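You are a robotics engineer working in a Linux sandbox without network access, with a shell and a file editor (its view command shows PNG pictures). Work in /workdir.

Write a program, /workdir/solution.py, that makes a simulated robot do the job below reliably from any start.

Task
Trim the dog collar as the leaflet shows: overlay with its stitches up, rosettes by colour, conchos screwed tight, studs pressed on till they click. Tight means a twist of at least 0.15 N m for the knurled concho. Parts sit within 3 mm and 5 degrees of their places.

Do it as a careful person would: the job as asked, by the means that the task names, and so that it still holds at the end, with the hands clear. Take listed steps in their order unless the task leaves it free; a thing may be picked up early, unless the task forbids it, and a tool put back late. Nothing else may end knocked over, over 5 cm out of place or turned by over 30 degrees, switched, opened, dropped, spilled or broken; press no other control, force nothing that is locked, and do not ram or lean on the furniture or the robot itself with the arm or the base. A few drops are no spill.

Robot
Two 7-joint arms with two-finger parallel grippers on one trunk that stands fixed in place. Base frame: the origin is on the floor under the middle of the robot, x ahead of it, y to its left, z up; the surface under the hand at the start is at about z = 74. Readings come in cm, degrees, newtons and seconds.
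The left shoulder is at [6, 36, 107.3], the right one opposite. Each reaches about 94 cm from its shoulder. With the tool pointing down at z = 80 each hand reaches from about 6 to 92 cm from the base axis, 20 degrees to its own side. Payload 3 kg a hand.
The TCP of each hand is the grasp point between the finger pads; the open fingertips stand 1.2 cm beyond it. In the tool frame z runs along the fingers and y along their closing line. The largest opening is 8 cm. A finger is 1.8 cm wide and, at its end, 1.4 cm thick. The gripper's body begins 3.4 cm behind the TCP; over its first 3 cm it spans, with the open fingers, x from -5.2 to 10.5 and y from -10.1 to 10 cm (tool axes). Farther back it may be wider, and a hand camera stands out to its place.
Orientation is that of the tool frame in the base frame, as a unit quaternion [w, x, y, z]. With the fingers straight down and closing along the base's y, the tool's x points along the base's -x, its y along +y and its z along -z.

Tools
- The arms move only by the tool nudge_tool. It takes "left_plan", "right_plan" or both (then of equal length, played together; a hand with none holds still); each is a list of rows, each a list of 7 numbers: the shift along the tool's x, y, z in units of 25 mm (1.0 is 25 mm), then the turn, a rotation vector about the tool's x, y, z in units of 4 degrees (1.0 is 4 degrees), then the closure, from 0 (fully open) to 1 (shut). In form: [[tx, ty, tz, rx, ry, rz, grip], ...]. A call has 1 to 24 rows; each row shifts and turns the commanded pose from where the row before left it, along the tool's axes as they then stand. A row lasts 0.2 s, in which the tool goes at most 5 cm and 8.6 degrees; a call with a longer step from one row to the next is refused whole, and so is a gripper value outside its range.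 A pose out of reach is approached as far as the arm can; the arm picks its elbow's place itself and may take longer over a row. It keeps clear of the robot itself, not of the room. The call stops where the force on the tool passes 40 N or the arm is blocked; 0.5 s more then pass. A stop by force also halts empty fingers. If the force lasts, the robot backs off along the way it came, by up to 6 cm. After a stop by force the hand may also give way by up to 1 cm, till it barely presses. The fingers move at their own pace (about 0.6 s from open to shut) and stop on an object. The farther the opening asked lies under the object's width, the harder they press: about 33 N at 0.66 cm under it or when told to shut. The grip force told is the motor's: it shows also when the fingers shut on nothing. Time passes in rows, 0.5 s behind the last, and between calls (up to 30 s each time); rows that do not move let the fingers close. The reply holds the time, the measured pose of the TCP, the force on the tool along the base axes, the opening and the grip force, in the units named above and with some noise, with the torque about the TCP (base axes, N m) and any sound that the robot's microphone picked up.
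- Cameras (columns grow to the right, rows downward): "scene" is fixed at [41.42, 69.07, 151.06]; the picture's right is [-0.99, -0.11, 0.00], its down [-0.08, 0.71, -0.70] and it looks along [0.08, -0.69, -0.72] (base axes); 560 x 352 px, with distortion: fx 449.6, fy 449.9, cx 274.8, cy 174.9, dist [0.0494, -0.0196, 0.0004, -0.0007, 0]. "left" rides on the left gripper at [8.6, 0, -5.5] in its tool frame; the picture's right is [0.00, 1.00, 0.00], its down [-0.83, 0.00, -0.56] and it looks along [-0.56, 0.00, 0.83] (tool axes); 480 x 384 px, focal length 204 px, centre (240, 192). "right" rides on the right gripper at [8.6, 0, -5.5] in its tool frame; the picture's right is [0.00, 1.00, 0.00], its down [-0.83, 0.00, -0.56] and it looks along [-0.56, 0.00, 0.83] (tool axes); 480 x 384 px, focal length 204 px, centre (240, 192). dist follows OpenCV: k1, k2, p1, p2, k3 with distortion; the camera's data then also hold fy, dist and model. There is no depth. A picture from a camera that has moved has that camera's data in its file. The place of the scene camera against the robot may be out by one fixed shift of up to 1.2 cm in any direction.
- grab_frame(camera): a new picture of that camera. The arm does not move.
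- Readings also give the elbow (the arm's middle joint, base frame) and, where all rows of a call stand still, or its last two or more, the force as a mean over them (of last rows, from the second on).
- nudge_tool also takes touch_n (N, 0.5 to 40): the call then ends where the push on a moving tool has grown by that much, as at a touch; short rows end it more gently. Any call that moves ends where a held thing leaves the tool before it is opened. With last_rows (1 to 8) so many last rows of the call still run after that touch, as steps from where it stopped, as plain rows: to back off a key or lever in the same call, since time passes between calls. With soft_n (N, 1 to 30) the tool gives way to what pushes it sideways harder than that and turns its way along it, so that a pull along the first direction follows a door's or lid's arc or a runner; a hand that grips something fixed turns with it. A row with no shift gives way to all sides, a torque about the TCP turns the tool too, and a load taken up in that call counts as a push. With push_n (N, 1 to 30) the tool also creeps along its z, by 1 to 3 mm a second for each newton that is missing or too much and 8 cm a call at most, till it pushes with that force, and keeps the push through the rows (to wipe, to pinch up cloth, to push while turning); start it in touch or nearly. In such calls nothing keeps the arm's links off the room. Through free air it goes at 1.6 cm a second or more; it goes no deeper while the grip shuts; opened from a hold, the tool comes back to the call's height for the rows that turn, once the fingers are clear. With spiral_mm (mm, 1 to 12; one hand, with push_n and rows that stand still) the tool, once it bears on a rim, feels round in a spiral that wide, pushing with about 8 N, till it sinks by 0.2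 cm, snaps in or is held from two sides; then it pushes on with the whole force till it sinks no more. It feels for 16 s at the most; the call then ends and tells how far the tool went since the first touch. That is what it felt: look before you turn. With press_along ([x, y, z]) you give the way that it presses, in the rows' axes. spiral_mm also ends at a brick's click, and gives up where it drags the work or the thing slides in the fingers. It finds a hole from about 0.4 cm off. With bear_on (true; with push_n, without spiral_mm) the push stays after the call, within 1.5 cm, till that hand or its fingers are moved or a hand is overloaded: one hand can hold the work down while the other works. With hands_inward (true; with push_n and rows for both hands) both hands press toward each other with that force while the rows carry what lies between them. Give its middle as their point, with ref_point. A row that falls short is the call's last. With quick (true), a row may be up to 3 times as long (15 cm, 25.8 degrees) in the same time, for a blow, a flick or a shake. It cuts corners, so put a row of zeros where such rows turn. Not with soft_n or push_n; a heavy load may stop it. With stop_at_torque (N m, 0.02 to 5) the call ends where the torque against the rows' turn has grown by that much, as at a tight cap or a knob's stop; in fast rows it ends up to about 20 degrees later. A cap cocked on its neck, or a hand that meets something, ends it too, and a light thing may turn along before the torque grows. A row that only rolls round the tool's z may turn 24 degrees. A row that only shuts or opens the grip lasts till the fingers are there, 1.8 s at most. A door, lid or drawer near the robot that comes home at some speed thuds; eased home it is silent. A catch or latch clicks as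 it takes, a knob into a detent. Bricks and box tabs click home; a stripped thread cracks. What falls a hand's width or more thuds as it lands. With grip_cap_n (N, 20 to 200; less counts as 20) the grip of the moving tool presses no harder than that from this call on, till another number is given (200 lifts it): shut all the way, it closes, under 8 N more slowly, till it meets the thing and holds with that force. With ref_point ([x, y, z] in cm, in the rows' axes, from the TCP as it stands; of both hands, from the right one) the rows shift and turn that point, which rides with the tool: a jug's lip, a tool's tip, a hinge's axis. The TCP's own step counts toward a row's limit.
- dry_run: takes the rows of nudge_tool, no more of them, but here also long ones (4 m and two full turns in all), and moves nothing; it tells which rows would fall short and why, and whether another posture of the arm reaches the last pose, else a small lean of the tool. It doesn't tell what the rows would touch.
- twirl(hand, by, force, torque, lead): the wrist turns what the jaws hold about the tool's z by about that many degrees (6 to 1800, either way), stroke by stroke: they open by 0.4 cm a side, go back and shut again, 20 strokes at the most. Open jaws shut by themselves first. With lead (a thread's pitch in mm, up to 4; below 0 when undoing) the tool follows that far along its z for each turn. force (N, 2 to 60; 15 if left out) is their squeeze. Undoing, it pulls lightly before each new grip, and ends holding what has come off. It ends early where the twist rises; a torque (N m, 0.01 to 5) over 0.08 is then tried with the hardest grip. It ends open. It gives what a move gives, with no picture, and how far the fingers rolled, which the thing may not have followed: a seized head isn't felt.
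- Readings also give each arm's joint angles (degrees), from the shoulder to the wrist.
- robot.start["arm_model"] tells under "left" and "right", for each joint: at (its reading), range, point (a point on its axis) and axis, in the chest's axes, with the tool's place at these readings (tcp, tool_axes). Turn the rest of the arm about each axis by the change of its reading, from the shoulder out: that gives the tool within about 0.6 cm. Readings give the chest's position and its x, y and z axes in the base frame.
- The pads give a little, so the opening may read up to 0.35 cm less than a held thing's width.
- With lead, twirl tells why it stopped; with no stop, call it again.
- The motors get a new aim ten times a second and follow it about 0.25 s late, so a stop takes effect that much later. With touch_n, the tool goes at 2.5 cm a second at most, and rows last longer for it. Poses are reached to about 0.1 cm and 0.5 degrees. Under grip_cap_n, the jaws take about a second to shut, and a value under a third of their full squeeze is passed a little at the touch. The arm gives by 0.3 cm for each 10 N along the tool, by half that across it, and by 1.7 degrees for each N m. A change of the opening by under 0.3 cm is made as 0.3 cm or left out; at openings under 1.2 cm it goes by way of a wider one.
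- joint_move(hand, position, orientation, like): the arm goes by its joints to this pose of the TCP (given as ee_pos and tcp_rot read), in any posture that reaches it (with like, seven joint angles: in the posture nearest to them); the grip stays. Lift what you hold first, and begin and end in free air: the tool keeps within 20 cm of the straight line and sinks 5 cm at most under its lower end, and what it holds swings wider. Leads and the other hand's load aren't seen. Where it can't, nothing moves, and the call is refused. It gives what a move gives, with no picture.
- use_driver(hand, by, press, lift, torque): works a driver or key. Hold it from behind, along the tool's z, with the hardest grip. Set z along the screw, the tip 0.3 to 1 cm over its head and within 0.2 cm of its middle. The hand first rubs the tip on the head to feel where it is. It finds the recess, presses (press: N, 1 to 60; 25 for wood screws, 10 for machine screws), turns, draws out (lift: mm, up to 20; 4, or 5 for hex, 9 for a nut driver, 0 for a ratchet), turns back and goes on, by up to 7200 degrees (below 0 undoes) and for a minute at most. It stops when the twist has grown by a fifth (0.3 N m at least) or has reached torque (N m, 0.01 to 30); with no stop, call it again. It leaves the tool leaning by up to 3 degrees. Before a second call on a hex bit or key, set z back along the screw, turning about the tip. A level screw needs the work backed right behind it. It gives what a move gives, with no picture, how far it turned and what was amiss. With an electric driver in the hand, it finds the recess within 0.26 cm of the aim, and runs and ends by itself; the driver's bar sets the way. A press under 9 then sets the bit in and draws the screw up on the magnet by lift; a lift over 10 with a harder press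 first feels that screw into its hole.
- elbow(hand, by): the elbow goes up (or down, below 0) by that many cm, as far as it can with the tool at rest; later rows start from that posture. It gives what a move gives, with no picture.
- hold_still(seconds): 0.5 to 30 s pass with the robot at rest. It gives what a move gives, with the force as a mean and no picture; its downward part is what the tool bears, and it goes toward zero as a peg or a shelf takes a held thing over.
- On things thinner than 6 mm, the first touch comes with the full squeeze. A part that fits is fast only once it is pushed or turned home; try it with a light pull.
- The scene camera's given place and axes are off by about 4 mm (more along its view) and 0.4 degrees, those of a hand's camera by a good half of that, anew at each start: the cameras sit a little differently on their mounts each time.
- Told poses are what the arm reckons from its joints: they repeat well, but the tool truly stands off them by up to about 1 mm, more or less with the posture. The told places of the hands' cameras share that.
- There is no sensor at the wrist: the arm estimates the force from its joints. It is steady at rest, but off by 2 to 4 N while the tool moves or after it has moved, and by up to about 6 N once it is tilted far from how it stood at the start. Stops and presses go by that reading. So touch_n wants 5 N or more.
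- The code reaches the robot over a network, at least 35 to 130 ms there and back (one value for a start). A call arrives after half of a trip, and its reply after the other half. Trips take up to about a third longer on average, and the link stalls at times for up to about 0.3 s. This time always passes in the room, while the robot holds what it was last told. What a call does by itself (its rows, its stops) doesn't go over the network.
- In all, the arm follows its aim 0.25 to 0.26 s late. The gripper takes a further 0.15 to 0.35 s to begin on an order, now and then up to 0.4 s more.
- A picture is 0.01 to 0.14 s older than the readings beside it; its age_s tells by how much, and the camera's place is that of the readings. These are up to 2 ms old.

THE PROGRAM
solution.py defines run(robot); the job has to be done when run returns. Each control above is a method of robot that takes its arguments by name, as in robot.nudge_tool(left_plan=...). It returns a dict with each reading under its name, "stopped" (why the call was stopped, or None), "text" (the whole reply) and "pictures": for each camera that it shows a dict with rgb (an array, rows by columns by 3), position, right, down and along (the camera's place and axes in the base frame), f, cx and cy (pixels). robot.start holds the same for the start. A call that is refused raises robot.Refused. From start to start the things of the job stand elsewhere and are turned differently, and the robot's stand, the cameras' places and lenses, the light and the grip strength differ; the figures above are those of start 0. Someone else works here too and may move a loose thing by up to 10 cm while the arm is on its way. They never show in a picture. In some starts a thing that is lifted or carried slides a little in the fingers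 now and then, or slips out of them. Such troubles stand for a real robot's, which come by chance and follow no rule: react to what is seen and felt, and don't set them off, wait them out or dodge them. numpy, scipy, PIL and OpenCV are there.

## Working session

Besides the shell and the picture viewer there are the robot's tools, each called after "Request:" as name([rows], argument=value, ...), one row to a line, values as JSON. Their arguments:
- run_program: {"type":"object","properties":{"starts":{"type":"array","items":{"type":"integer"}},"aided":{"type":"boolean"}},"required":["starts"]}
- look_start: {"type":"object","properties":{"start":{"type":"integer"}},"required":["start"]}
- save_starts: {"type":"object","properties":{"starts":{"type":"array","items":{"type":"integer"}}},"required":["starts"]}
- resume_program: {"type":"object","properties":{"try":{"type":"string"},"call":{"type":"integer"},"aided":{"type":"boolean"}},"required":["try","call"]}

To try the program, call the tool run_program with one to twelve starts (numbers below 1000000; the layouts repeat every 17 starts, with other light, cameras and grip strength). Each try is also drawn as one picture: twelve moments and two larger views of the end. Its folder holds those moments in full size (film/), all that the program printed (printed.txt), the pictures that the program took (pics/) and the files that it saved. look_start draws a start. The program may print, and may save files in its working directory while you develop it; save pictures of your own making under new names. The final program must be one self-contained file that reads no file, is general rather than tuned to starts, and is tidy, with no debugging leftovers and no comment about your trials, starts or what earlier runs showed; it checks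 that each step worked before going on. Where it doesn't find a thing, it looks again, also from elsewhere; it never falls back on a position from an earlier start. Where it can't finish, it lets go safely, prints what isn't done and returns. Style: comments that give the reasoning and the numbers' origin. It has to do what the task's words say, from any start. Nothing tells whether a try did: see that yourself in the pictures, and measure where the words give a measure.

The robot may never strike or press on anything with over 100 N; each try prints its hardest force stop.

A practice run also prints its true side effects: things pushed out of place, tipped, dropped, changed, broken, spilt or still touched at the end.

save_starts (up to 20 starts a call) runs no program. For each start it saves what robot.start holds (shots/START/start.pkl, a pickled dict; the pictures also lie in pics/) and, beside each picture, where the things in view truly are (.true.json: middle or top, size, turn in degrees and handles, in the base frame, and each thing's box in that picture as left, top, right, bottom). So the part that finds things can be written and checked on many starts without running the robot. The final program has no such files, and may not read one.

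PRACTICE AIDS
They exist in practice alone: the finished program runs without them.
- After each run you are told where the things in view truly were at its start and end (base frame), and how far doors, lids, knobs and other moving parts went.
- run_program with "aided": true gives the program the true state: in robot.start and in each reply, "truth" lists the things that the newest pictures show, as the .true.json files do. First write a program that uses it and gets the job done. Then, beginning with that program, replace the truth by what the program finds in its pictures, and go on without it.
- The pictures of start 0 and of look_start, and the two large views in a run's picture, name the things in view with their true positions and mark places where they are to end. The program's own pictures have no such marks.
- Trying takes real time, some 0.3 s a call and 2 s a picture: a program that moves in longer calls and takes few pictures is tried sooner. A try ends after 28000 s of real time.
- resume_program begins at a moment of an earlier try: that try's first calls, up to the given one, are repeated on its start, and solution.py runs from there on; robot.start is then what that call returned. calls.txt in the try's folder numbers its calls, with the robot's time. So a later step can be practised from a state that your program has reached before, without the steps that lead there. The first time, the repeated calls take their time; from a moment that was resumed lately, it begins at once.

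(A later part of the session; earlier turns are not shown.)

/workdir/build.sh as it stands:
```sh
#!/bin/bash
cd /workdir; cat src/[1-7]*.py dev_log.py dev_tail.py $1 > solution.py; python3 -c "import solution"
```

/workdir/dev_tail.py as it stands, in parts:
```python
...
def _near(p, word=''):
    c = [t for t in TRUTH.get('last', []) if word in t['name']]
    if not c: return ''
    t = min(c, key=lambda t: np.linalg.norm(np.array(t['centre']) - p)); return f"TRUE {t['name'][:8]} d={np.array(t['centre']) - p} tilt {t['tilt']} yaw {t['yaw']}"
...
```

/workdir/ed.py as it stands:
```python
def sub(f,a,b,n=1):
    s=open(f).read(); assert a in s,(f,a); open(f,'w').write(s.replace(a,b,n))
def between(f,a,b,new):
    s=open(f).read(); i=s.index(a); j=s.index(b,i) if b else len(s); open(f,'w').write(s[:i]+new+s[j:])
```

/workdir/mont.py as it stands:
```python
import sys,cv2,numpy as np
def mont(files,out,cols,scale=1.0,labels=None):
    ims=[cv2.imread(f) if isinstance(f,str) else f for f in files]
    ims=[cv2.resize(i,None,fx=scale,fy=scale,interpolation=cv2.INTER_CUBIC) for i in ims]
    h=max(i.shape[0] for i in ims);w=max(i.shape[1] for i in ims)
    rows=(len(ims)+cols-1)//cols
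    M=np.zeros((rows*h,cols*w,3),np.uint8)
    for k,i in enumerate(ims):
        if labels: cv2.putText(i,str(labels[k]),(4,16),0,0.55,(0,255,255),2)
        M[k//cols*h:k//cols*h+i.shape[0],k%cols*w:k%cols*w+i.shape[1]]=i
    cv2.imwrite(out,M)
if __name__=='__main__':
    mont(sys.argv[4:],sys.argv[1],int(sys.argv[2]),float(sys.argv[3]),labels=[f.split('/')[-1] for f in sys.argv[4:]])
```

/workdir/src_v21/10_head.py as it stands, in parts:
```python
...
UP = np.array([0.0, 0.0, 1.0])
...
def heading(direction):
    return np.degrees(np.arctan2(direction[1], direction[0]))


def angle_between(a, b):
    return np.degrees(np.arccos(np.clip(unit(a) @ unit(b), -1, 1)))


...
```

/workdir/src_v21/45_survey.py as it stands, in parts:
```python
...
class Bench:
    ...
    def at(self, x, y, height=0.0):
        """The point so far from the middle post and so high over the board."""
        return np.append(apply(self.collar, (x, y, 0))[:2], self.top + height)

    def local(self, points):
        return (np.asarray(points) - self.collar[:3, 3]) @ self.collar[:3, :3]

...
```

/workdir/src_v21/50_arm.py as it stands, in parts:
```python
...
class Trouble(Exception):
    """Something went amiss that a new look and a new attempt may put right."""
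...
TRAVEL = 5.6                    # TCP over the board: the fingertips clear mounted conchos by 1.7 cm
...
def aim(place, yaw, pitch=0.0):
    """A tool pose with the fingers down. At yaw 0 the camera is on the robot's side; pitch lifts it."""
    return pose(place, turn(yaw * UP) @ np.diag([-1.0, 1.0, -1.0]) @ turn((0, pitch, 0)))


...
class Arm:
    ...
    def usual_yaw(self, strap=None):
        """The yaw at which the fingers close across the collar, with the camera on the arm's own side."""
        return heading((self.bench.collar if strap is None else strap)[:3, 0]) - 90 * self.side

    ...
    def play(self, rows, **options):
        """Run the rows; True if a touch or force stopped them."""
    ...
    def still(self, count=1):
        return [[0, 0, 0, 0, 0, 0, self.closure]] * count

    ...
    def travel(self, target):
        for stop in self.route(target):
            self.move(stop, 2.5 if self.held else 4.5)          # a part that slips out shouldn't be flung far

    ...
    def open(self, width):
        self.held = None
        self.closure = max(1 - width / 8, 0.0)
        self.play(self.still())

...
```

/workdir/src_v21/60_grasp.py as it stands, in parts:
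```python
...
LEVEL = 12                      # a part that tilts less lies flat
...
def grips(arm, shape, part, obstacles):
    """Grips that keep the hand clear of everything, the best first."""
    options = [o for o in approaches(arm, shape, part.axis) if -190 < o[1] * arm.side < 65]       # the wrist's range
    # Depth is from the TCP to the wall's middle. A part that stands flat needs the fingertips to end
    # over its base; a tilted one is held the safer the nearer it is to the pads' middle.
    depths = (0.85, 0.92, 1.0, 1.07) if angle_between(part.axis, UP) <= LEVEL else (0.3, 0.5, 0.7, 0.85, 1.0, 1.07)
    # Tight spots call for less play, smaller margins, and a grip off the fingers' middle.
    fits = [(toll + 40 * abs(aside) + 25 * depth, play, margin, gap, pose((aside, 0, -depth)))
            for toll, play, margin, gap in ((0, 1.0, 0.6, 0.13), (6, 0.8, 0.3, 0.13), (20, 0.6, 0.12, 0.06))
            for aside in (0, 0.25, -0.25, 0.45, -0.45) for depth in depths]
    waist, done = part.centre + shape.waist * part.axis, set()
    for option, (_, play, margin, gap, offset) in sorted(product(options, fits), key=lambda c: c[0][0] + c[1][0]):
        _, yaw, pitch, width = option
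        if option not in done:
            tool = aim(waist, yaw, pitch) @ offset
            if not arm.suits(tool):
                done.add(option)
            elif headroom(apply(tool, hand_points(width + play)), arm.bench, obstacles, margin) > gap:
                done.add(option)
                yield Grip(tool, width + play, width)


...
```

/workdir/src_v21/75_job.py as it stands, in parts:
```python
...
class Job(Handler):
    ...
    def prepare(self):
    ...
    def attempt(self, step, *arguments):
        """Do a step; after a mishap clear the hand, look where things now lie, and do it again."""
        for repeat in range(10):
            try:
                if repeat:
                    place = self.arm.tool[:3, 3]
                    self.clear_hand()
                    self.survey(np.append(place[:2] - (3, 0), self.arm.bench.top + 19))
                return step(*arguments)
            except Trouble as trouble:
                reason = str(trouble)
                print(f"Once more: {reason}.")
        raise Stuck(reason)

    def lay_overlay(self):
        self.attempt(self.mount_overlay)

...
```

```bash
cd /workdir && python3 - <<'E'
from ed import *
sub('src/60_grasp.py','''(0.85, 0.92, 1.0, 1.07) if angle_between(part.axis, UP) <= LEVEL else (0.3, 0.5, 0.7, 0.85, 1.0, 1.07)''','''(0.3, 0.5, 0.7) * (angle_between(part.axis, UP) > LEVEL) + (0.85, 0.92, 1.0, 1.07, 1.14)''')
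E
grep -n "depths = " src/60_grasp.py; python3 -c "
import numpy as np
print((1,2)*(np.float64(3)>2)+(4,))" 2>&1 | tail -1
```

```text
77:    depths = (0.3, 0.5, 0.7) * (angle_between(part.axis, UP) > LEVEL) + (0.85, 0.92, 1.0, 1.07, 1.14)
TypeError: can't multiply sequence by non-int of type 'numpy.bool'
```

```bash
cd /workdir && python3 - <<'E'
from ed import *
sub('src/60_grasp.py','''(0.3, 0.5, 0.7) * (angle_between(part.axis, UP) > LEVEL) + (0.85, 0.92, 1.0, 1.07, 1.14)''','''[d for d in (0.3, 0.5, 0.7, 0.85, 0.92, 1.0, 1.07, 1.14) if d > 0.8 or angle_between(part.axis, UP) > LEVEL]''')
E
cat > x_ov.py <<'E'
import random
ST=dict(n=0,rng=None)
_to=Job.take_overlay
def _t(self):
    _to(self); arm=self.arm; ST['n']+=1
    rng=ST['rng']=ST['rng'] or random.Random(str(arm.correction)+SEED)
    if ST['n']==1: print('PUTBACK'); arm.travel(aim(arm.bench.at(0,0,TRAVEL),arm.usual_yaw())); raise Trouble('induced')
    if ST['n']<=3:
        start=arm.tool; end=aim(arm.bench.at(0,0,TRAVEL),arm.usual_yaw()); f=rng.choice([0.15,0.3,0.5,0.7,0.85,0.95])
        p=(1-f)*start[:3,3]+f*end[:3,3]; p[2]=end[2,3]
        arm.travel(aim(p,arm.usual_yaw()+rng.uniform(-6,6))); print('DROP overlay',arm.bench.local(p),f)
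        arm.open(arm.held_width+0.7); arm.play(arm.still(3)); raise Trouble('induced drop')
Job.take_overlay=_t
_fo=find_overlay
def find_overlay(v,b):
    r=_fo(v,b); print('find',None if r is None else (b.local(r[:3,3]),round(heading(r[:3,0]),1)),_near(b.at(0,0),'overlay')); return r
def work(job):
    job.prepare(); job.lay_overlay()
SEED='a'
E
./build.sh x_ov.py
```

```text
(no output)
```

Request:
run_program(starts=[3,4,6,9,10,13,16,8], aided=true)

```text
start 3: the program ran to its end; ended at 350 s after 318 calls; force stops 0; side effects: none; picture: runs/023_start3/film.png
truly, at the start (base frame, cm): overlay strap middle [74.7, 6.5, 76.3], turned -90.0 degrees; teal leather rosette middle [69.0, 28.5, 76.4], turned -90.0 degrees; red leather rosette middle [69.0, -7.5, 76.4], turned -90.0 degrees; cream leather rosette middle [69.0, -15.5, 76.4], turned -90.0 degrees; red leather rosette middle [69.0, 20.5, 76.4], turned -90.0 degrees; teal leather rosette middle [69.0, 12.5, 76.4], turned -90.0 degrees; knurled concho middle [52.7, 34.9, 76.1], turned 119.0 degrees; knurled concho middle [52.4, 24.3, 76.1], turned -90.0 degrees; knurled concho middle [51.2, 11.7, 76.1], turned 78.0 degrees; knurled concho middle [46.4, 22.1, 76.1], turned -123.0 degrees; knurled concho middle [46.3, 16.4, 76.1], turned 72.0 degrees; brass stud middle [53.6, 1.7, 76.0], turned 80.0 degrees; brass stud middle [54.3, -8.5, 76.0], turned 168.0 degrees; brass stud middle [55.0, -11.5, 76.0], turned 90.0 degrees; brass stud middle [44.7, 0.0, 76.0], turned -176.0 degrees; brass stud middle [44.7, -3.6, 76.0], turned 100.0 degrees
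truly, at the end (base frame, cm): overlay strap middle [64.9, 6.5, 76.0], turned -85.0 degrees; teal leather rosette middle [69.0, 28.5, 76.4], turned -90.0 degrees; red leather rosette middle [63.1, -7.8, 76.2], turned -77.0 degrees; cream leather rosette middle [69.0, -15.5, 76.4], turned -90.0 degrees; red leather rosette middle [69.0, 20.5, 76.4], turned -90.0 degrees; teal leather rosette middle [70.0, 13.1, 77.1], turned -86.0 degrees; knurled concho middle [52.7, 34.9, 76.1], turned 119.0 degrees; knurled concho middle [52.4, 24.3, 76.1], turned -90.0 degrees; knurled concho middle [51.2, 11.7, 76.1], turned 78.0 degrees; knurled concho middle [46.4, 22.1, 76.1], turned -123.0 degrees; knurled concho middle [46.3, 16.4, 76.1], turned 72.0 degrees; brass stud middle [53.6, 1.7, 76.0], turned 80.0 degrees; brass stud middle [54.3, -8.5, 76.0], turned 168.0 degrees; brass stud middle [55.0, -11.5, 76.0], turned 90.0 degrees; brass stud middle [44.7, 0.0, 76.0], turned -176.0 degrees; brass stud middle [44.7, -3.6, 76.0], turned 100.0 degrees
349.6

start 4: the program ran to its end; ended at 328 s after 286 calls; force stops 0; side effects: none; picture: runs/023_start4/film.png
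truly, at the start (base frame, cm): overlay strap middle [79.7, -3.5, 76.3], turned -90.0 degrees; teal leather rosette middle [74.0, 18.5, 76.4], turned -90.0 degrees; red leather rosette middle [74.0, -17.5, 76.4], turned -90.0 degrees; cream leather rosette middle [74.0, -25.5, 76.4], turned -90.0 degrees; red leather rosette middle [74.0, 10.5, 76.4], turned -90.0 degrees; teal leather rosette middle [74.0, 2.5, 76.4], turned -90.0 degrees; knurled concho middle [60.0, 18.5, 76.1], turned 90.0 degrees; knurled concho middle [60.0, 12.5, 76.1], turned 90.0 degrees; knurled concho middle [60.3, -1.7, 76.1], turned 6.0 degrees; knurled concho middle [53.4, 9.5, 76.1], turned -151.0 degrees; knurled concho middle [57.8, 5.3, 76.1], turned -29.0 degrees; brass stud middle [61.4, -13.0, 76.0], turned -103.0 degrees; brass stud middle [60.0, -16.5, 76.0], turned 90.0 degrees; brass stud middle [60.3, -20.2, 76.0], turned -169.0 degrees; brass stud middle [56.5, -13.9, 76.0], turned -92.0 degrees; brass stud middle [55.7, -18.2, 76.0], turned -2.0 degrees
truly, at the end (base frame, cm): overlay strap middle [77.6, -3.6, 76.3], turned -92.0 degrees; teal leather rosette middle [74.0, 18.5, 76.4], turned -90.0 degrees; red leather rosette middle [74.5, -17.5, 76.8], turned -91.0 degrees; cream leather rosette middle [74.0, -25.5, 76.4], turned -90.0 degrees; red leather rosette middle [74.0, 10.5, 76.4], turned -90.0 degrees; teal leather rosette middle [74.0, 2.5, 76.4], turned -90.0 degrees; knurled concho middle [60.0, 18.5, 76.1], turned 90.0 degrees; knurled concho middle [60.0, 12.5, 76.1], turned 90.0 degrees; knurled concho middle [60.3, -1.7, 76.1], turned 6.0 degrees; knurled concho middle [53.4, 9.5, 76.1], turned -151.0 degrees; knurled concho middle [57.8, 5.3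, 76.1], turned -29.0 degrees; brass stud middle [61.4, -13.0, 76.0], turned -103.0 degrees; brass stud middle [60.0, -16.5, 76.0], turned 90.0 degrees; brass stud middle [60.3, -20.2, 76.0], turned -169.0 degrees; brass stud middle [56.5, -13.9, 76.0], turned -92.0 degrees; brass stud middle [55.7, -18.2, 76.0], turned -2.0 degrees
328.3

start 6: the program ran to its end; ended at 311 s after 271 calls; force stops 0; side effects: none; picture: runs/023_start6/film.png
truly, at the start (base frame, cm): overlay strap middle [64.7, -3.5, 76.3], turned -90.0 degrees; teal leather rosette middle [59.0, 18.5, 76.4], turned -90.0 degrees; red leather rosette middle [59.0, -17.5, 76.4], turned -90.0 degrees; cream leather rosette middle [59.0, -25.5, 76.4], turned -90.0 degrees; red leather rosette middle [59.0, 10.5, 76.4], turned -90.0 degrees; teal leather rosette middle [59.0, 2.5, 76.4], turned -90.0 degrees; knurled concho middle [44.3, 24.6, 76.1], turned 93.0 degrees; knurled concho middle [45.0, 12.5, 76.1], turned 90.0 degrees; knurled concho middle [44.6, 4.5, 76.1], turned 161.0 degrees; knurled concho middle [36.8, 15.6, 76.1], turned 36.0 degrees; knurled concho middle [35.8, 3.6, 76.1], turned 170.0 degrees; brass stud middle [46.6, -13.0, 76.0], turned 25.0 degrees; brass stud middle [46.7, -18.0, 76.0], turned -94.0 degrees; brass stud middle [45.0, -21.5, 76.0], turned 90.0 degrees; brass stud middle [35.9, -13.6, 76.0], turned -54.0 degrees; brass stud middle [34.3, -18.5, 76.0], turned 4.0 degrees
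truly, at the end (base frame, cm): overlay strap middle [56.7, -3.5, 75.8], turned -89.0 degrees; teal leather rosette middle [59.0, 18.5, 76.4], turned -90.0 degrees; red leather rosette middle [51.1, -18.5, 76.5], turned -159.0 degrees; cream leather rosette middle [59.0, -25.5, 76.4], turned -90.0 degrees; red leather rosette middle [59.0, 10.5, 76.4], turned -90.0 degrees; teal leather rosette middle [59.0, 2.5, 76.4], turned -90.0 degrees; knurled concho middle [44.3, 24.6, 76.1], turned 93.0 degrees; knurled concho middle [45.0, 12.5, 76.1], turned 90.0 degrees; knurled concho middle [44.6, 4.5, 76.1], turned 161.0 degrees; knurled concho middle [36.8, 15.6, 76.1], turned 36.0 degrees; knurled concho middle [35.8, 3.6, 76.1], turned 170.0 degrees; brass stud middle [46.6, -13.0, 76.0], turned 25.0 degrees; brass stud middle [46.7, -18.0, 76.0], turned -94.0 degrees; brass stud middle [45.0, -21.5, 76.0], turned 90.0 degrees; brass stud middle [35.9, -13.6, 76.0], turned -54.0 degrees; brass stud middle [34.3, -18.5, 76.0], turned 4.0 degrees
310.8

start 9: the program ran to its end; ended at 345 s after 310 calls; force stops 0; side effects: none; picture: runs/023_start9/film.png
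truly, at the start (base frame, cm): overlay strap middle [74.7, 1.5, 76.3], turned -90.0 degrees; teal leather rosette middle [69.0, 23.5, 76.4], turned -90.0 degrees; red leather rosette middle [69.0, -12.5, 76.4], turned -90.0 degrees; cream leather rosette middle [69.0, -20.5, 76.4], turned -90.0 degrees; red leather rosette middle [69.0, 15.5, 76.4], turned -90.0 degrees; teal leather rosette middle [69.0, 7.5, 76.4], turned -90.0 degrees; knurled concho middle [56.1, 25.5, 76.1], turned 87.0 degrees; knurled concho middle [55.0, 17.5, 76.1], turned 90.0 degrees; knurled concho middle [55.0, 11.5, 76.1], turned 90.0 degrees; knurled concho middle [45.5, 20.1, 76.1], turned 53.0 degrees; knurled concho middle [49.2, 8.4, 76.1], turned -175.0 degrees; brass stud middle [56.5, -4.6, 76.0], turned 143.0 degrees; brass stud middle [57.2, -10.2, 76.0], turned -175.0 degrees; brass stud middle [55.0, -16.5, 76.0], turned 90.0 degrees; brass stud middle [49.9, -4.6, 76.0], turned -42.0 degrees; brass stud middle [49.8, -8.3, 76.0], turned 30.0 degrees
truly, at the end (base frame, cm): overlay strap middle [63.8, 1.5, 76.0], turned -91.0 degrees; teal leather rosette middle [69.0, 23.5, 76.4], turned -90.0 degrees; red leather rosette middle [69.0, -12.5, 76.4], turned -90.0 degrees; cream leather rosette middle [69.0, -20.5, 76.4], turned -90.0 degrees; red leather rosette middle [69.0, 15.5, 76.4], turned -90.0 degrees; teal leather rosette middle [69.0, 7.5, 76.4], turned -90.0 degrees; knurled concho middle [56.1, 25.5, 76.1], turned 87.0 degrees; knurled concho middle [55.0, 17.5, 76.1], turned 90.0 degrees; knurled concho middle [55.0, 11.5, 76.1], turned 90.0 degrees; knurled concho middle [45.5, 20.1, 76.1], turned 53.0 degrees; knurled concho middle [49.2, 8.4, 76.1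], turned -175.0 degrees; brass stud middle [56.5, -4.6, 76.0], turned 143.0 degrees; brass stud middle [57.2, -10.2, 76.0], turned -175.0 degrees; brass stud middle [55.0, -16.5, 76.0], turned 90.0 degrees; brass stud middle [49.9, -4.6, 76.0], turned -42.0 degrees; brass stud middle [49.8, -8.3, 76.0], turned 30.0 degrees
345.1

start 10: the program ran to its end; ended at 353 s after 307 calls; force stops 0; side effects: none; picture: runs/023_start10/film.png
truly, at the start (base frame, cm): overlay strap middle [74.7, 6.5, 76.3], turned -90.0 degrees; teal leather rosette middle [69.0, 28.5, 76.4], turned -90.0 degrees; red leather rosette middle [69.0, -7.5, 76.4], turned -90.0 degrees; cream leather rosette middle [69.0, -15.5, 76.4], turned -90.0 degrees; red leather rosette middle [69.0, 20.5, 76.4], turned -90.0 degrees; teal leather rosette middle [69.0, 12.5, 76.4], turned -90.0 degrees; knurled concho middle [56.0, 30.0, 76.1], turned -88.0 degrees; knurled concho middle [53.3, 25.4, 76.1], turned 122.0 degrees; knurled concho middle [54.1, 8.0, 76.1], turned 124.0 degrees; knurled concho middle [47.4, 25.3, 76.1], turned 53.0 degrees; knurled concho middle [50.2, 12.5, 76.1], turned 102.0 degrees; brass stud middle [52.7, 2.7, 76.0], turned 87.0 degrees; brass stud middle [55.0, -6.5, 76.0], turned 90.0 degrees; brass stud middle [55.6, -10.6, 76.0], turned 163.0 degrees; brass stud middle [45.0, 1.8, 76.0], turned -21.0 degrees; brass stud middle [46.4, -1.2, 76.0], turned -30.0 degrees
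truly, at the end (base frame, cm): overlay strap middle [63.8, 6.5, 76.0], turned -90.0 degrees; teal leather rosette middle [69.0, 28.5, 76.4], turned -90.0 degrees; red leather rosette middle [69.0, -7.5, 76.4], turned -90.0 degrees; cream leather rosette middle [69.0, -15.5, 76.4], turned -90.0 degrees; red leather rosette middle [69.0, 20.5, 76.4], turned -90.0 degrees; teal leather rosette middle [69.0, 12.5, 76.4], turned -90.0 degrees; knurled concho middle [56.0, 30.0, 76.1], turned -88.0 degrees; knurled concho middle [53.3, 25.4, 76.1], turned 122.0 degrees; knurled concho middle [54.1, 8.0, 76.1], turned 124.0 degrees; knurled concho middle [47.4, 25.3, 76.1], turned 53.0 degrees; knurled concho middle [50.2, 12.5, 76.1], turned 102.0 degrees; brass stud middle [52.7, 2.7, 76.0], turned 87.0 degrees; brass stud middle [55.0, -6.5, 76.0], turned 90.0 degrees; brass stud middle [55.6, -10.6, 76.0], turned 163.0 degrees; brass stud middle [45.0, 1.8, 76.0], turned -21.0 degrees; brass stud middle [46.4, -1.2, 76.0], turned -30.0 degrees
353.2

start 13: the program ran to its end; ended at 360 s after 316 calls; force stops 0; side effects: none; picture: runs/023_start13/film.png
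truly, at the start (base frame, cm): overlay strap middle [69.7, 1.5, 76.3], turned -90.0 degrees; teal leather rosette middle [64.0, 23.5, 76.4], turned -90.0 degrees; red leather rosette middle [64.0, -12.5, 76.4], turned -90.0 degrees; cream leather rosette middle [64.0, -20.5, 76.4], turned -90.0 degrees; red leather rosette middle [64.0, 15.5, 76.4], turned -90.0 degrees; teal leather rosette middle [64.0, 7.5, 76.4], turned -90.0 degrees; knurled concho middle [46.9, 32.2, 76.1], turned -41.0 degrees; knurled concho middle [50.8, 17.3, 76.1], turned -94.0 degrees; knurled concho middle [48.4, 9.9, 76.1], turned 89.0 degrees; knurled concho middle [42.1, 18.1, 76.1], turned 112.0 degrees; knurled concho middle [42.4, 11.0, 76.1], turned -160.0 degrees; brass stud middle [46.2, -9.6, 76.0], turned -24.0 degrees; brass stud middle [52.3, -13.4, 76.0], turned -46.0 degrees; brass stud middle [50.0, -16.5, 76.0], turned 90.0 degrees; brass stud middle [41.6, -5.9, 76.0], turned -114.0 degrees; brass stud middle [40.6, -13.2, 76.0], turned 167.0 degrees
truly, at the end (base frame, cm): overlay strap middle [58.9, 1.6, 76.0], turned -89.0 degrees; teal leather rosette middle [64.0, 23.5, 76.4], turned -90.0 degrees; red leather rosette middle [64.0, -12.5, 76.4], turned -90.0 degrees; cream leather rosette middle [64.0, -20.5, 76.4], turned -90.0 degrees; red leather rosette middle [64.0, 15.5, 76.4], turned -90.0 degrees; teal leather rosette middle [65.0, 8.2, 77.1], turned -87.0 degrees; knurled concho middle [46.9, 32.2, 76.1], turned -41.0 degrees; knurled concho middle [50.8, 17.3, 76.1], turned -94.0 degrees; knurled concho middle [48.4, 9.9, 76.1], turned 89.0 degrees; knurled concho middle [42.1, 18.1, 76.1], turned 112.0 degrees; knurled concho middle [42.4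, 11.0, 76.1], turned -160.0 degrees; brass stud middle [46.2, -9.6, 76.0], turned -24.0 degrees; brass stud middle [52.3, -13.4, 76.0], turned -46.0 degrees; brass stud middle [50.0, -16.5, 76.0], turned 90.0 degrees; brass stud middle [41.6, -5.9, 76.0], turned -114.0 degrees; brass stud middle [40.6, -13.2, 76.0], turned 167.0 degrees
360.1

start 16: the program ran to its end; ended at 314 s after 254 calls; force stops 0; side effects: none; picture: runs/023_start16/film.png
truly, at the start (base frame, cm): overlay strap middle [59.7, 1.5, 76.3], turned -90.0 degrees; teal leather rosette middle [54.0, 23.5, 76.4], turned -90.0 degrees; red leather rosette middle [54.0, -12.5, 76.4], turned -90.0 degrees; cream leather rosette middle [54.0, -20.5, 76.4], turned -90.0 degrees; red leather rosette middle [54.0, 15.5, 76.4], turned -90.0 degrees; teal leather rosette middle [54.0, 7.5, 76.4], turned -90.0 degrees; knurled concho middle [41.0, 22.5, 76.1], turned 108.0 degrees; knurled concho middle [40.0, 17.5, 76.1], turned 90.0 degrees; knurled concho middle [39.6, 3.8, 76.1], turned 22.0 degrees; knurled concho middle [32.3, 20.1, 76.1], turned 73.0 degrees; knurled concho middle [30.9, 9.1, 76.1], turned 49.0 degrees; brass stud middle [42.0, -3.0, 76.0], turned 119.0 degrees; brass stud middle [40.0, -11.5, 76.0], turned 90.0 degrees; brass stud middle [40.0, -16.5, 76.0], turned 90.0 degrees; brass stud middle [36.5, -5.0, 76.0], turned 130.0 degrees; brass stud middle [36.2, -11.7, 76.0], turned 157.0 degrees
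truly, at the end (base frame, cm): overlay strap middle [52.0, 1.5, 76.2], turned -90.0 degrees; teal leather rosette middle [54.0, 23.5, 76.4], turned -90.0 degrees; red leather rosette middle [53.6, -12.5, 76.7], turned -93.0 degrees; cream leather rosette middle [54.0, -20.5, 76.4], turned -90.0 degrees; red leather rosette middle [53.1, 15.5, 76.5], turned -90.0 degrees; teal leather rosette middle [53.2, 7.5, 76.5], turned -91.0 degrees; knurled concho middle [41.0, 22.5, 76.1], turned 108.0 degrees; knurled concho middle [40.0, 17.5, 76.1], turned 90.0 degrees; knurled concho middle [39.6, 3.8, 76.1], turned 22.0 degrees; knurled concho middle [32.3, 20.1, 76.1], turned 73.0 degrees; knurled concho middle [30.9, 9.1, 76.1], turned 49.0 degrees; brass stud middle [42.0, -3.0, 76.0], turned 119.0 degrees; brass stud middle [40.0, -11.5, 76.0], turned 90.0 degrees; brass stud middle [40.0, -16.5, 76.0], turned 90.0 degrees; brass stud middle [36.5, -5.0, 76.0], turned 130.0 degrees; brass stud middle [36.2, -11.7, 76.0], turned 157.0 degrees
313.8

start 8: the program ran to its end; ended at 295 s after 294 calls; force stops 0; side effects: none; picture: runs/023_start8/film.png
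truly, at the start (base frame, cm): overlay strap middle [69.7, -3.5, 76.3], turned -90.0 degrees; teal leather rosette middle [64.0, 18.5, 76.4], turned -90.0 degrees; red leather rosette middle [64.0, -17.5, 76.4], turned -90.0 degrees; cream leather rosette middle [64.0, -25.5, 76.4], turned -90.0 degrees; red leather rosette middle [64.0, 10.5, 76.4], turned -90.0 degrees; teal leather rosette middle [64.0, 2.5, 76.4], turned -90.0 degrees; knurled concho middle [46.8, 18.0, 76.1], turned -108.0 degrees; knurled concho middle [50.0, 12.5, 76.1], turned 90.0 degrees; knurled concho middle [46.7, -1.2, 76.1], turned 170.0 degrees; knurled concho middle [43.9, 9.1, 76.1], turned -67.0 degrees; knurled concho middle [40.7, -2.0, 76.1], turned 58.0 degrees; brass stud middle [50.0, -11.5, 76.0], turned 90.0 degrees; brass stud middle [47.2, -18.1, 76.0], turned 11.0 degrees; brass stud middle [50.1, -20.0, 76.0], turned 87.0 degrees; brass stud middle [44.5, -11.5, 76.0], turned 90.0 degrees; brass stud middle [44.5, -16.5, 76.0], turned 90.0 degrees
truly, at the end (base frame, cm): overlay strap middle [66.9, -3.5, 76.1], turned -90.0 degrees; teal leather rosette middle [64.0, 18.5, 76.4], turned -90.0 degrees; red leather rosette middle [66.5, -17.6, 76.2], turned -93.0 degrees; cream leather rosette middle [64.0, -25.5, 76.4], turned -90.0 degrees; red leather rosette middle [66.5, 10.4, 76.3], turned -95.0 degrees; teal leather rosette middle [66.3, 1.6, 76.2], turned -114.0 degrees; knurled concho middle [46.8, 18.0, 76.1], turned -108.0 degrees; knurled concho middle [50.0, 12.5, 76.1], turned 90.0 degrees; knurled concho middle [46.7, -1.2, 76.1], turned 170.0 degrees; knurled concho middle [43.9, 9.1, 76.1], turned -67.0 degrees; knurled concho middle [40.7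, -2.0, 76.1], turned 58.0 degrees; brass stud middle [50.0, -11.5, 76.0], turned 90.0 degrees; brass stud middle [47.2, -18.1, 76.0], turned 10.0 degrees; brass stud middle [50.1, -20.0, 76.0], turned 87.0 degrees; brass stud middle [44.5, -11.5, 76.0], turned 90.0 degrees; brass stud middle [44.5, -16.5, 76.0], turned 90.0 degrees
294.5
```

```bash
cd /workdir; for s in 3 4 6 9 10 13 16 8; do echo == $s; grep -a "DROP\|PUTB\|Once more\|^find\|thread\|overlay TRUE\|Stuck:" runs/023_start$s/log.txt | sed 's/TRUE overlay//; s/Once more: //; s/  */ /g; s/array//' | uniq -c | cut -c5-125 | head -19; done; python3 - <<'E'
from mont import mont
import glob,cv2
fs=[sorted(glob.glob(f'/workdir/runs/023_start{s}/pics/*.png')) for s in (3,4,6,9,10,13,16,8)]
mont([sorted(glob.glob(f'/workdir/runs/023_start{s}/film/*.png'))[-1] for s in (3,4,6,9,10,13,16,8)],'/workdir/view/a.png',3,0.9)
E
```

```text
== 3
  1 find (([12.53, -0.05, 0.6 ]), np.float64(0.0)) d=[12.79 -0.13 0.91] tilt 0 yaw -90.0
  1 PUTBACK
  1 induced.
  1 find (([11.66, 0. , 0.6 ]), np.float64(-0.1)) d=[11.75 0.13 0.91] tilt 0 yaw -90.0
  1 DROP overlay [9.95 0.05 5.15] 0.15
  1 induced drop.
  1 find (([9.94, 0.2 , 0.6 ]), np.float64(3.2)) d=[9.95 0.13 1.11] tilt 1 yaw -86.0
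  1 DROP overlay [3.02 0.02 5.15] 0.7
  1 induced drop.
  1 find (([2.63, 0.07, 0.6 ]), np.float64(4.5)) d=[2.85 0.13 0.61] tilt 2 yaw -85.0
  1 the fingers met something at the overlay.
  1 find (([ 2.61, -0. , 0.6 ]), np.float64(4.5)) d=[2.85 0.13 0.61] tilt 2 yaw -85.0
  1 the fingers met something at the overlay.
  1 find (([2.65, 0.06, 0.6 ]), np.float64(4.6)) d=[2.85 0.13 0.61] tilt 2 yaw -85.0
  1 the fingers met something at the overlay.
  1 find (([2.63, 0.04, 0.6 ]), np.float64(4.6)) d=[2.85 0.13 0.61] tilt 2 yaw -85.0
  1 the fingers met something at the overlay.
  1 find (([2.62, 0.06, 0.6 ]), np.float64(4.6)) d=[2.85 0.13 0.61] tilt 2 yaw -85.0
  1 the fingers met something at the overlay.
== 4
  1 find (([12.55, -0.15, 0.6 ]), np.float64(-0.1)) d=[12.75 0.15 0.9 ] tilt 0 yaw -90.0
  1 PUTBACK
  1 induced.
  1 find (([11.4 , -0.15, 0.6 ]), np.float64(-0.6)) d=[11.65 0.15 0.9 ] tilt 0 yaw -90.0
  1 DROP overlay [9.84 0.07 5.14] 0.15
  1 induced drop.
  1 find (([10.47, -0.18, 0.6 ]), np.float64(-2.5)) d=[10.65 0.05 0.9 ] tilt 22 yaw -92.0
  1 the overlay's holes and stitches aren't where it was seen.
  1 find (([10.45, -0.18, 0.6 ]), np.float64(-2.6)) d=[10.65 0.05 0.9 ] tilt 22 yaw -92.0
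  1 the overlay's holes and stitches aren't where it was seen.
  1 find (([10.43, -0.18, 0.6 ]), np.float64(-2.6)) d=[10.65 0.05 0.9 ] tilt 22 yaw -92.0
  1 the overlay's holes and stitches aren't where it was seen.
  1 find (([10.44, -0.19, 0.6 ]), np.float64(-2.6)) d=[10.65 0.05 0.9 ] tilt 22 yaw -92.0
  1 the overlay's holes and stitches aren't where it was seen.
  1 find (([10.46, -0.18, 0.6 ]), np.float64(-2.7)) d=[10.65 0.05 0.9 ] tilt 22 yaw -92.0
  1 the overlay's holes and stitches aren't where it was seen.
  1 find (([10.46, -0.14, 0.6 ]), np.float64(-2.6)) d=[10.65 0.05 0.9 ] tilt 22 yaw -92.0
  1 the overlay's holes and stitches aren't where it was seen.
  1 find (([10.43, -0.18, 0.6 ]), np.float64(-2.7)) d=[10.65 0.05 0.9 ] tilt 22 yaw -92.0
== 6
  1 find (([12.48, -0.05, 0.6 ]), np.float64(0.2)) d=[12.69 -0.1 0.88] tilt 0 yaw -90.0
  1 PUTBACK
  1 induced.
  1 find (([11.45, 0.05, 0.6 ]), np.float64(0.1)) d=[11.69 0. 0.88] tilt 0 yaw -90.0
  1 DROP overlay [3.49 0.03 5.16] 0.7
  1 induced drop.
  1 find (([3.22, 0. , 0.6 ]), np.float64(1.6)) d=[ 3.49 -0.1 0.48] tilt 11 yaw -88.0
  1 the overlay's holes and stitches aren't where it was seen.
  1 find (([3.23, 0.01, 0.6 ]), np.float64(1.7)) d=[ 3.49 -0.1 0.48] tilt 11 yaw -88.0
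  1 the overlay's holes and stitches aren't where it was seen.
  1 find (([3.24, 0.01, 0.6 ]), np.float64(1.6)) d=[ 3.49 -0.1 0.48] tilt 11 yaw -88.0
  1 the overlay's holes and stitches aren't where it was seen.
  1 find (([ 3.24, -0. , 0.6 ]), np.float64(1.6)) d=[ 3.49 -0.1 0.48] tilt 11 yaw -88.0
  1 the overlay's holes and stitches aren't where it was seen.
  1 find (([3.22, 0.01, 0.6 ]), np.float64(1.8)) d=[ 3.49 -0.1 0.48] tilt 11 yaw -88.0
  1 the fingers didn't get the overlay by its sides.
  1 find (([4.28, 0. , 0.6 ]), np.float64(0.5)) d=[ 4.69 -0.1 0.38] tilt 9 yaw -89.0
  1 the overlay's holes and stitches aren't where it was seen.
  1 find (([ 4.22, -0. , 0.6 ]), np.float64(0.4)) d=[ 4.69 -0.1 0.38] tilt 9 yaw -89.0
== 9
  1 find (([12.4 , -0.05, 0.6 ]), np.float64(0.2)) d=[12.72 -0.12 0.85] tilt 0 yaw -90.0
  1 PUTBACK
  1 induced.
  1 find (([11.51, -0.1 , 0.6 ]), np.float64(0.2)) d=[11.82 -0.22 0.85] tilt 0 yaw -90.0
  1 DROP overlay [ 1.79 -0.01 5.14] 0.85
  1 induced drop.
  1 find (([ 1.6 , -0.15, 0.6 ]), np.float64(-1.1)) d=[ 1.82 -0.12 0.55] tilt 0 yaw -91.0
  1 the fingers met something at the overlay.
  1 find (([ 1.6 , -0.16, 0.6 ]), np.float64(-1.1)) d=[ 1.82 -0.12 0.55] tilt 0 yaw -91.0
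  1 the fingers met something at the overlay.
  1 find (([ 1.6 , -0.15, 0.6 ]), np.float64(-1.1)) d=[ 1.82 -0.12 0.55] tilt 0 yaw -91.0
  1 the fingers met something at the overlay.
  1 find (([ 1.61, -0.15, 0.6 ]), np.float64(-1.1)) d=[ 1.82 -0.12 0.55] tilt 0 yaw -91.0
  1 the fingers met something at the overlay.
  1 find (([ 1.6 , -0.15, 0.6 ]), np.float64(-1.1)) d=[ 1.82 -0.12 0.55] tilt 0 yaw -91.0
  1 the fingers met something at the overlay.
  1 find (([ 1.58, -0.1 , 0.6 ]), np.float64(-1.1)) d=[ 1.82 -0.12 0.55] tilt 0 yaw -91.0
  1 the fingers met something at the overlay.
  1 find (([ 1.57, -0.15, 0.6 ]), np.float64(-1.1)) d=[ 1.82 -0.12 0.55] tilt 0 yaw -91.0
== 10
  1 find (([12.6 , -0.05, 0.6 ]), np.float64(0.1)) d=[12.61 -0.04 0.9 ] tilt 0 yaw -90.0
  1 PUTBACK
  1 induced.
  1 find (([11.33, -0. , 0.6 ]), np.float64(0.2)) d=[11.56 0.06 0.84] tilt 0 yaw -90.0
  1 DROP overlay [1.71 0.02 5.15] 0.85
  1 induced drop.
  1 find (([ 1.57, -0.1 , 0.6 ]), np.float64(-0.1)) d=[1.86 0.06 0.54] tilt 0 yaw -90.0
  1 the fingers met something at the overlay.
  1 find (([ 1.56, -0.15, 0.6 ]), np.float64(-0.2)) d=[1.86 0.06 0.54] tilt 0 yaw -90.0
  1 the fingers met something at the overlay.
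  1 find (([ 1.59, -0.15, 0.6 ]), np.float64(-0.0)) d=[1.86 0.06 0.54] tilt 0 yaw -90.0
  1 the fingers met something at the overlay.
  1 find (([ 1.57, -0.15, 0.6 ]), np.float64(-0.0)) d=[1.86 0.06 0.54] tilt 0 yaw -90.0
  1 the fingers met something at the overlay.
  1 find (([ 1.59, -0.2 , 0.6 ]), np.float64(0.0)) d=[1.86 0.06 0.54] tilt 0 yaw -90.0
  1 the fingers met something at the overlay.
  1 find (([ 1.6 , -0.15, 0.6 ]), np.float64(-0.1)) d=[1.86 0.06 0.54] tilt 0 yaw -90.0
  1 the fingers met something at the overlay.
  1 find (([ 1.54, -0.1 , 0.6 ]), np.float64(-0.2)) d=[1.86 0.06 0.54] tilt 0 yaw -90.0
== 13
  1 find (([12.48, -0.1 , 0.6 ]), np.float64(-0.1)) d=[12.72 0.14 0.87] tilt 0 yaw -90.0
  1 PUTBACK
  1 induced.
  1 find (([11.6, -0. , 0.6]), np.float64(0.0)) d=[11.82 0.24 0.87] tilt 0 yaw -90.0
  1 DROP overlay [9.97 0.05 5.15] 0.15
  1 induced drop.
  1 find (([9.99, 0.22, 0.6 ]), np.float64(3.6)) d=[10.12 0.24 1.07] tilt 1 yaw -86.0
  1 DROP overlay [1.51 0.04 5.15] 0.85
  1 induced drop.
  1 find (([1.74, 0.01, 0.6 ]), np.float64(0.9)) d=[2.02 0.24 0.57] tilt 2 yaw -89.0
  1 the fingers met something at the overlay.
  1 find (([ 1.77, -0.04, 0.6 ]), np.float64(0.8)) d=[2.02 0.24 0.57] tilt 2 yaw -89.0
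  1 the fingers met something at the overlay.
  1 find (([ 1.78, -0.05, 0.6 ]), np.float64(0.8)) d=[2.02 0.24 0.57] tilt 2 yaw -89.0
  1 the fingers met something at the overlay.
  1 find (([1.72, 0. , 0.6 ]), np.float64(0.9)) d=[1.92 0.24 0.57] tilt 2 yaw -89.0
  1 the fingers met something at the overlay.
  1 find (([ 1.74, -0.05, 0.6 ]), np.float64(1.0)) d=[2.02 0.24 0.57] tilt 2 yaw -89.0
  1 the fingers met something at the overlay.
== 16
  1 find (([12.42, -0.05, 0.6 ]), np.float64(-0.2)) d=[12.68 -0.13 0.87] tilt 0 yaw -90.0
  1 PUTBACK
  1 induced.
  1 find (([11.53, -0. , 0.6 ]), np.float64(0.2)) d=[11.78 -0.13 0.87] tilt 0 yaw -90.0
  1 DROP overlay [ 5.88 -0.01 5.14] 0.5
  1 induced drop.
  1 find (([ 4.97, -0.15, 0.6 ]), np.float64(0.1)) d=[ 4.98 -0.13 0.77] tilt 31 yaw -90.0
  1 the overlay's holes and stitches aren't where it was seen.
  1 find (([ 4.91, -0.05, 0.6 ]), np.float64(0.2)) d=[ 4.98 -0.13 0.77] tilt 31 yaw -90.0
  1 the overlay's holes and stitches aren't where it was seen.
  1 find (([ 4.94, -0.05, 0.6 ]), np.float64(0.1)) d=[ 4.98 -0.13 0.77] tilt 31 yaw -90.0
  1 the overlay's holes and stitches aren't where it was seen.
  1 find (([ 4.95, -0.15, 0.6 ]), np.float64(0.2)) d=[ 4.98 -0.13 0.77] tilt 31 yaw -90.0
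  1 the overlay's holes and stitches aren't where it was seen.
  1 find (([ 4.98, -0.05, 0.6 ]), np.float64(0.6)) d=[ 4.98 -0.13 0.77] tilt 31 yaw -90.0
  1 the overlay's holes and stitches aren't where it was seen.
  1 find (([ 4.99, -0.06, 0.6 ]), np.float64(0.0)) d=[ 4.98 -0.13 0.77] tilt 31 yaw -90.0
  1 the overlay's holes and stitches aren't where it was seen.
  1 find (([ 4.94, -0.1 , 0.6 ]), np.float64(0.4)) d=[ 4.98 -0.13 0.77] tilt 31 yaw -90.0
== 8
  1 find (([12.54, -0.05, 0.6 ]), np.float64(0.0)) d=[12.75 -0.11 0.87] tilt 0 yaw -90.0
  1 PUTBACK
  1 induced.
  1 find (([11.5, -0. , 0.6]), np.float64(0.6)) d=[11.75 -0.11 0.87] tilt 0 yaw -89.0
  1 DROP overlay [9.91 0. 5.14] 0.15
  1 induced drop.
  5 find None d=[ 9.95 -0.11 0.67] tilt 22 yaw -90.0
  1 the overlay isn't to be seen.
  5 find None d=[ 9.95 -0.11 0.67] tilt 22 yaw -90.0
  1 the overlay isn't to be seen.
  5 find None d=[ 9.95 -0.11 0.67] tilt 22 yaw -90.0
  1 the overlay isn't to be seen.
  5 find None d=[ 9.95 -0.11 0.67] tilt 22 yaw -90.0
  1 the overlay isn't to be seen.
  5 find None d=[ 9.95 -0.11 0.67] tilt 22 yaw -90.0
  1 the overlay isn't to be seen.
  5 find None d=[ 9.95 -0.11 0.67] tilt 22 yaw -90.0
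  1 the overlay isn't to be seen.
  5 find None d=[ 9.95 -0.11 0.67] tilt 22 yaw -90.0
```

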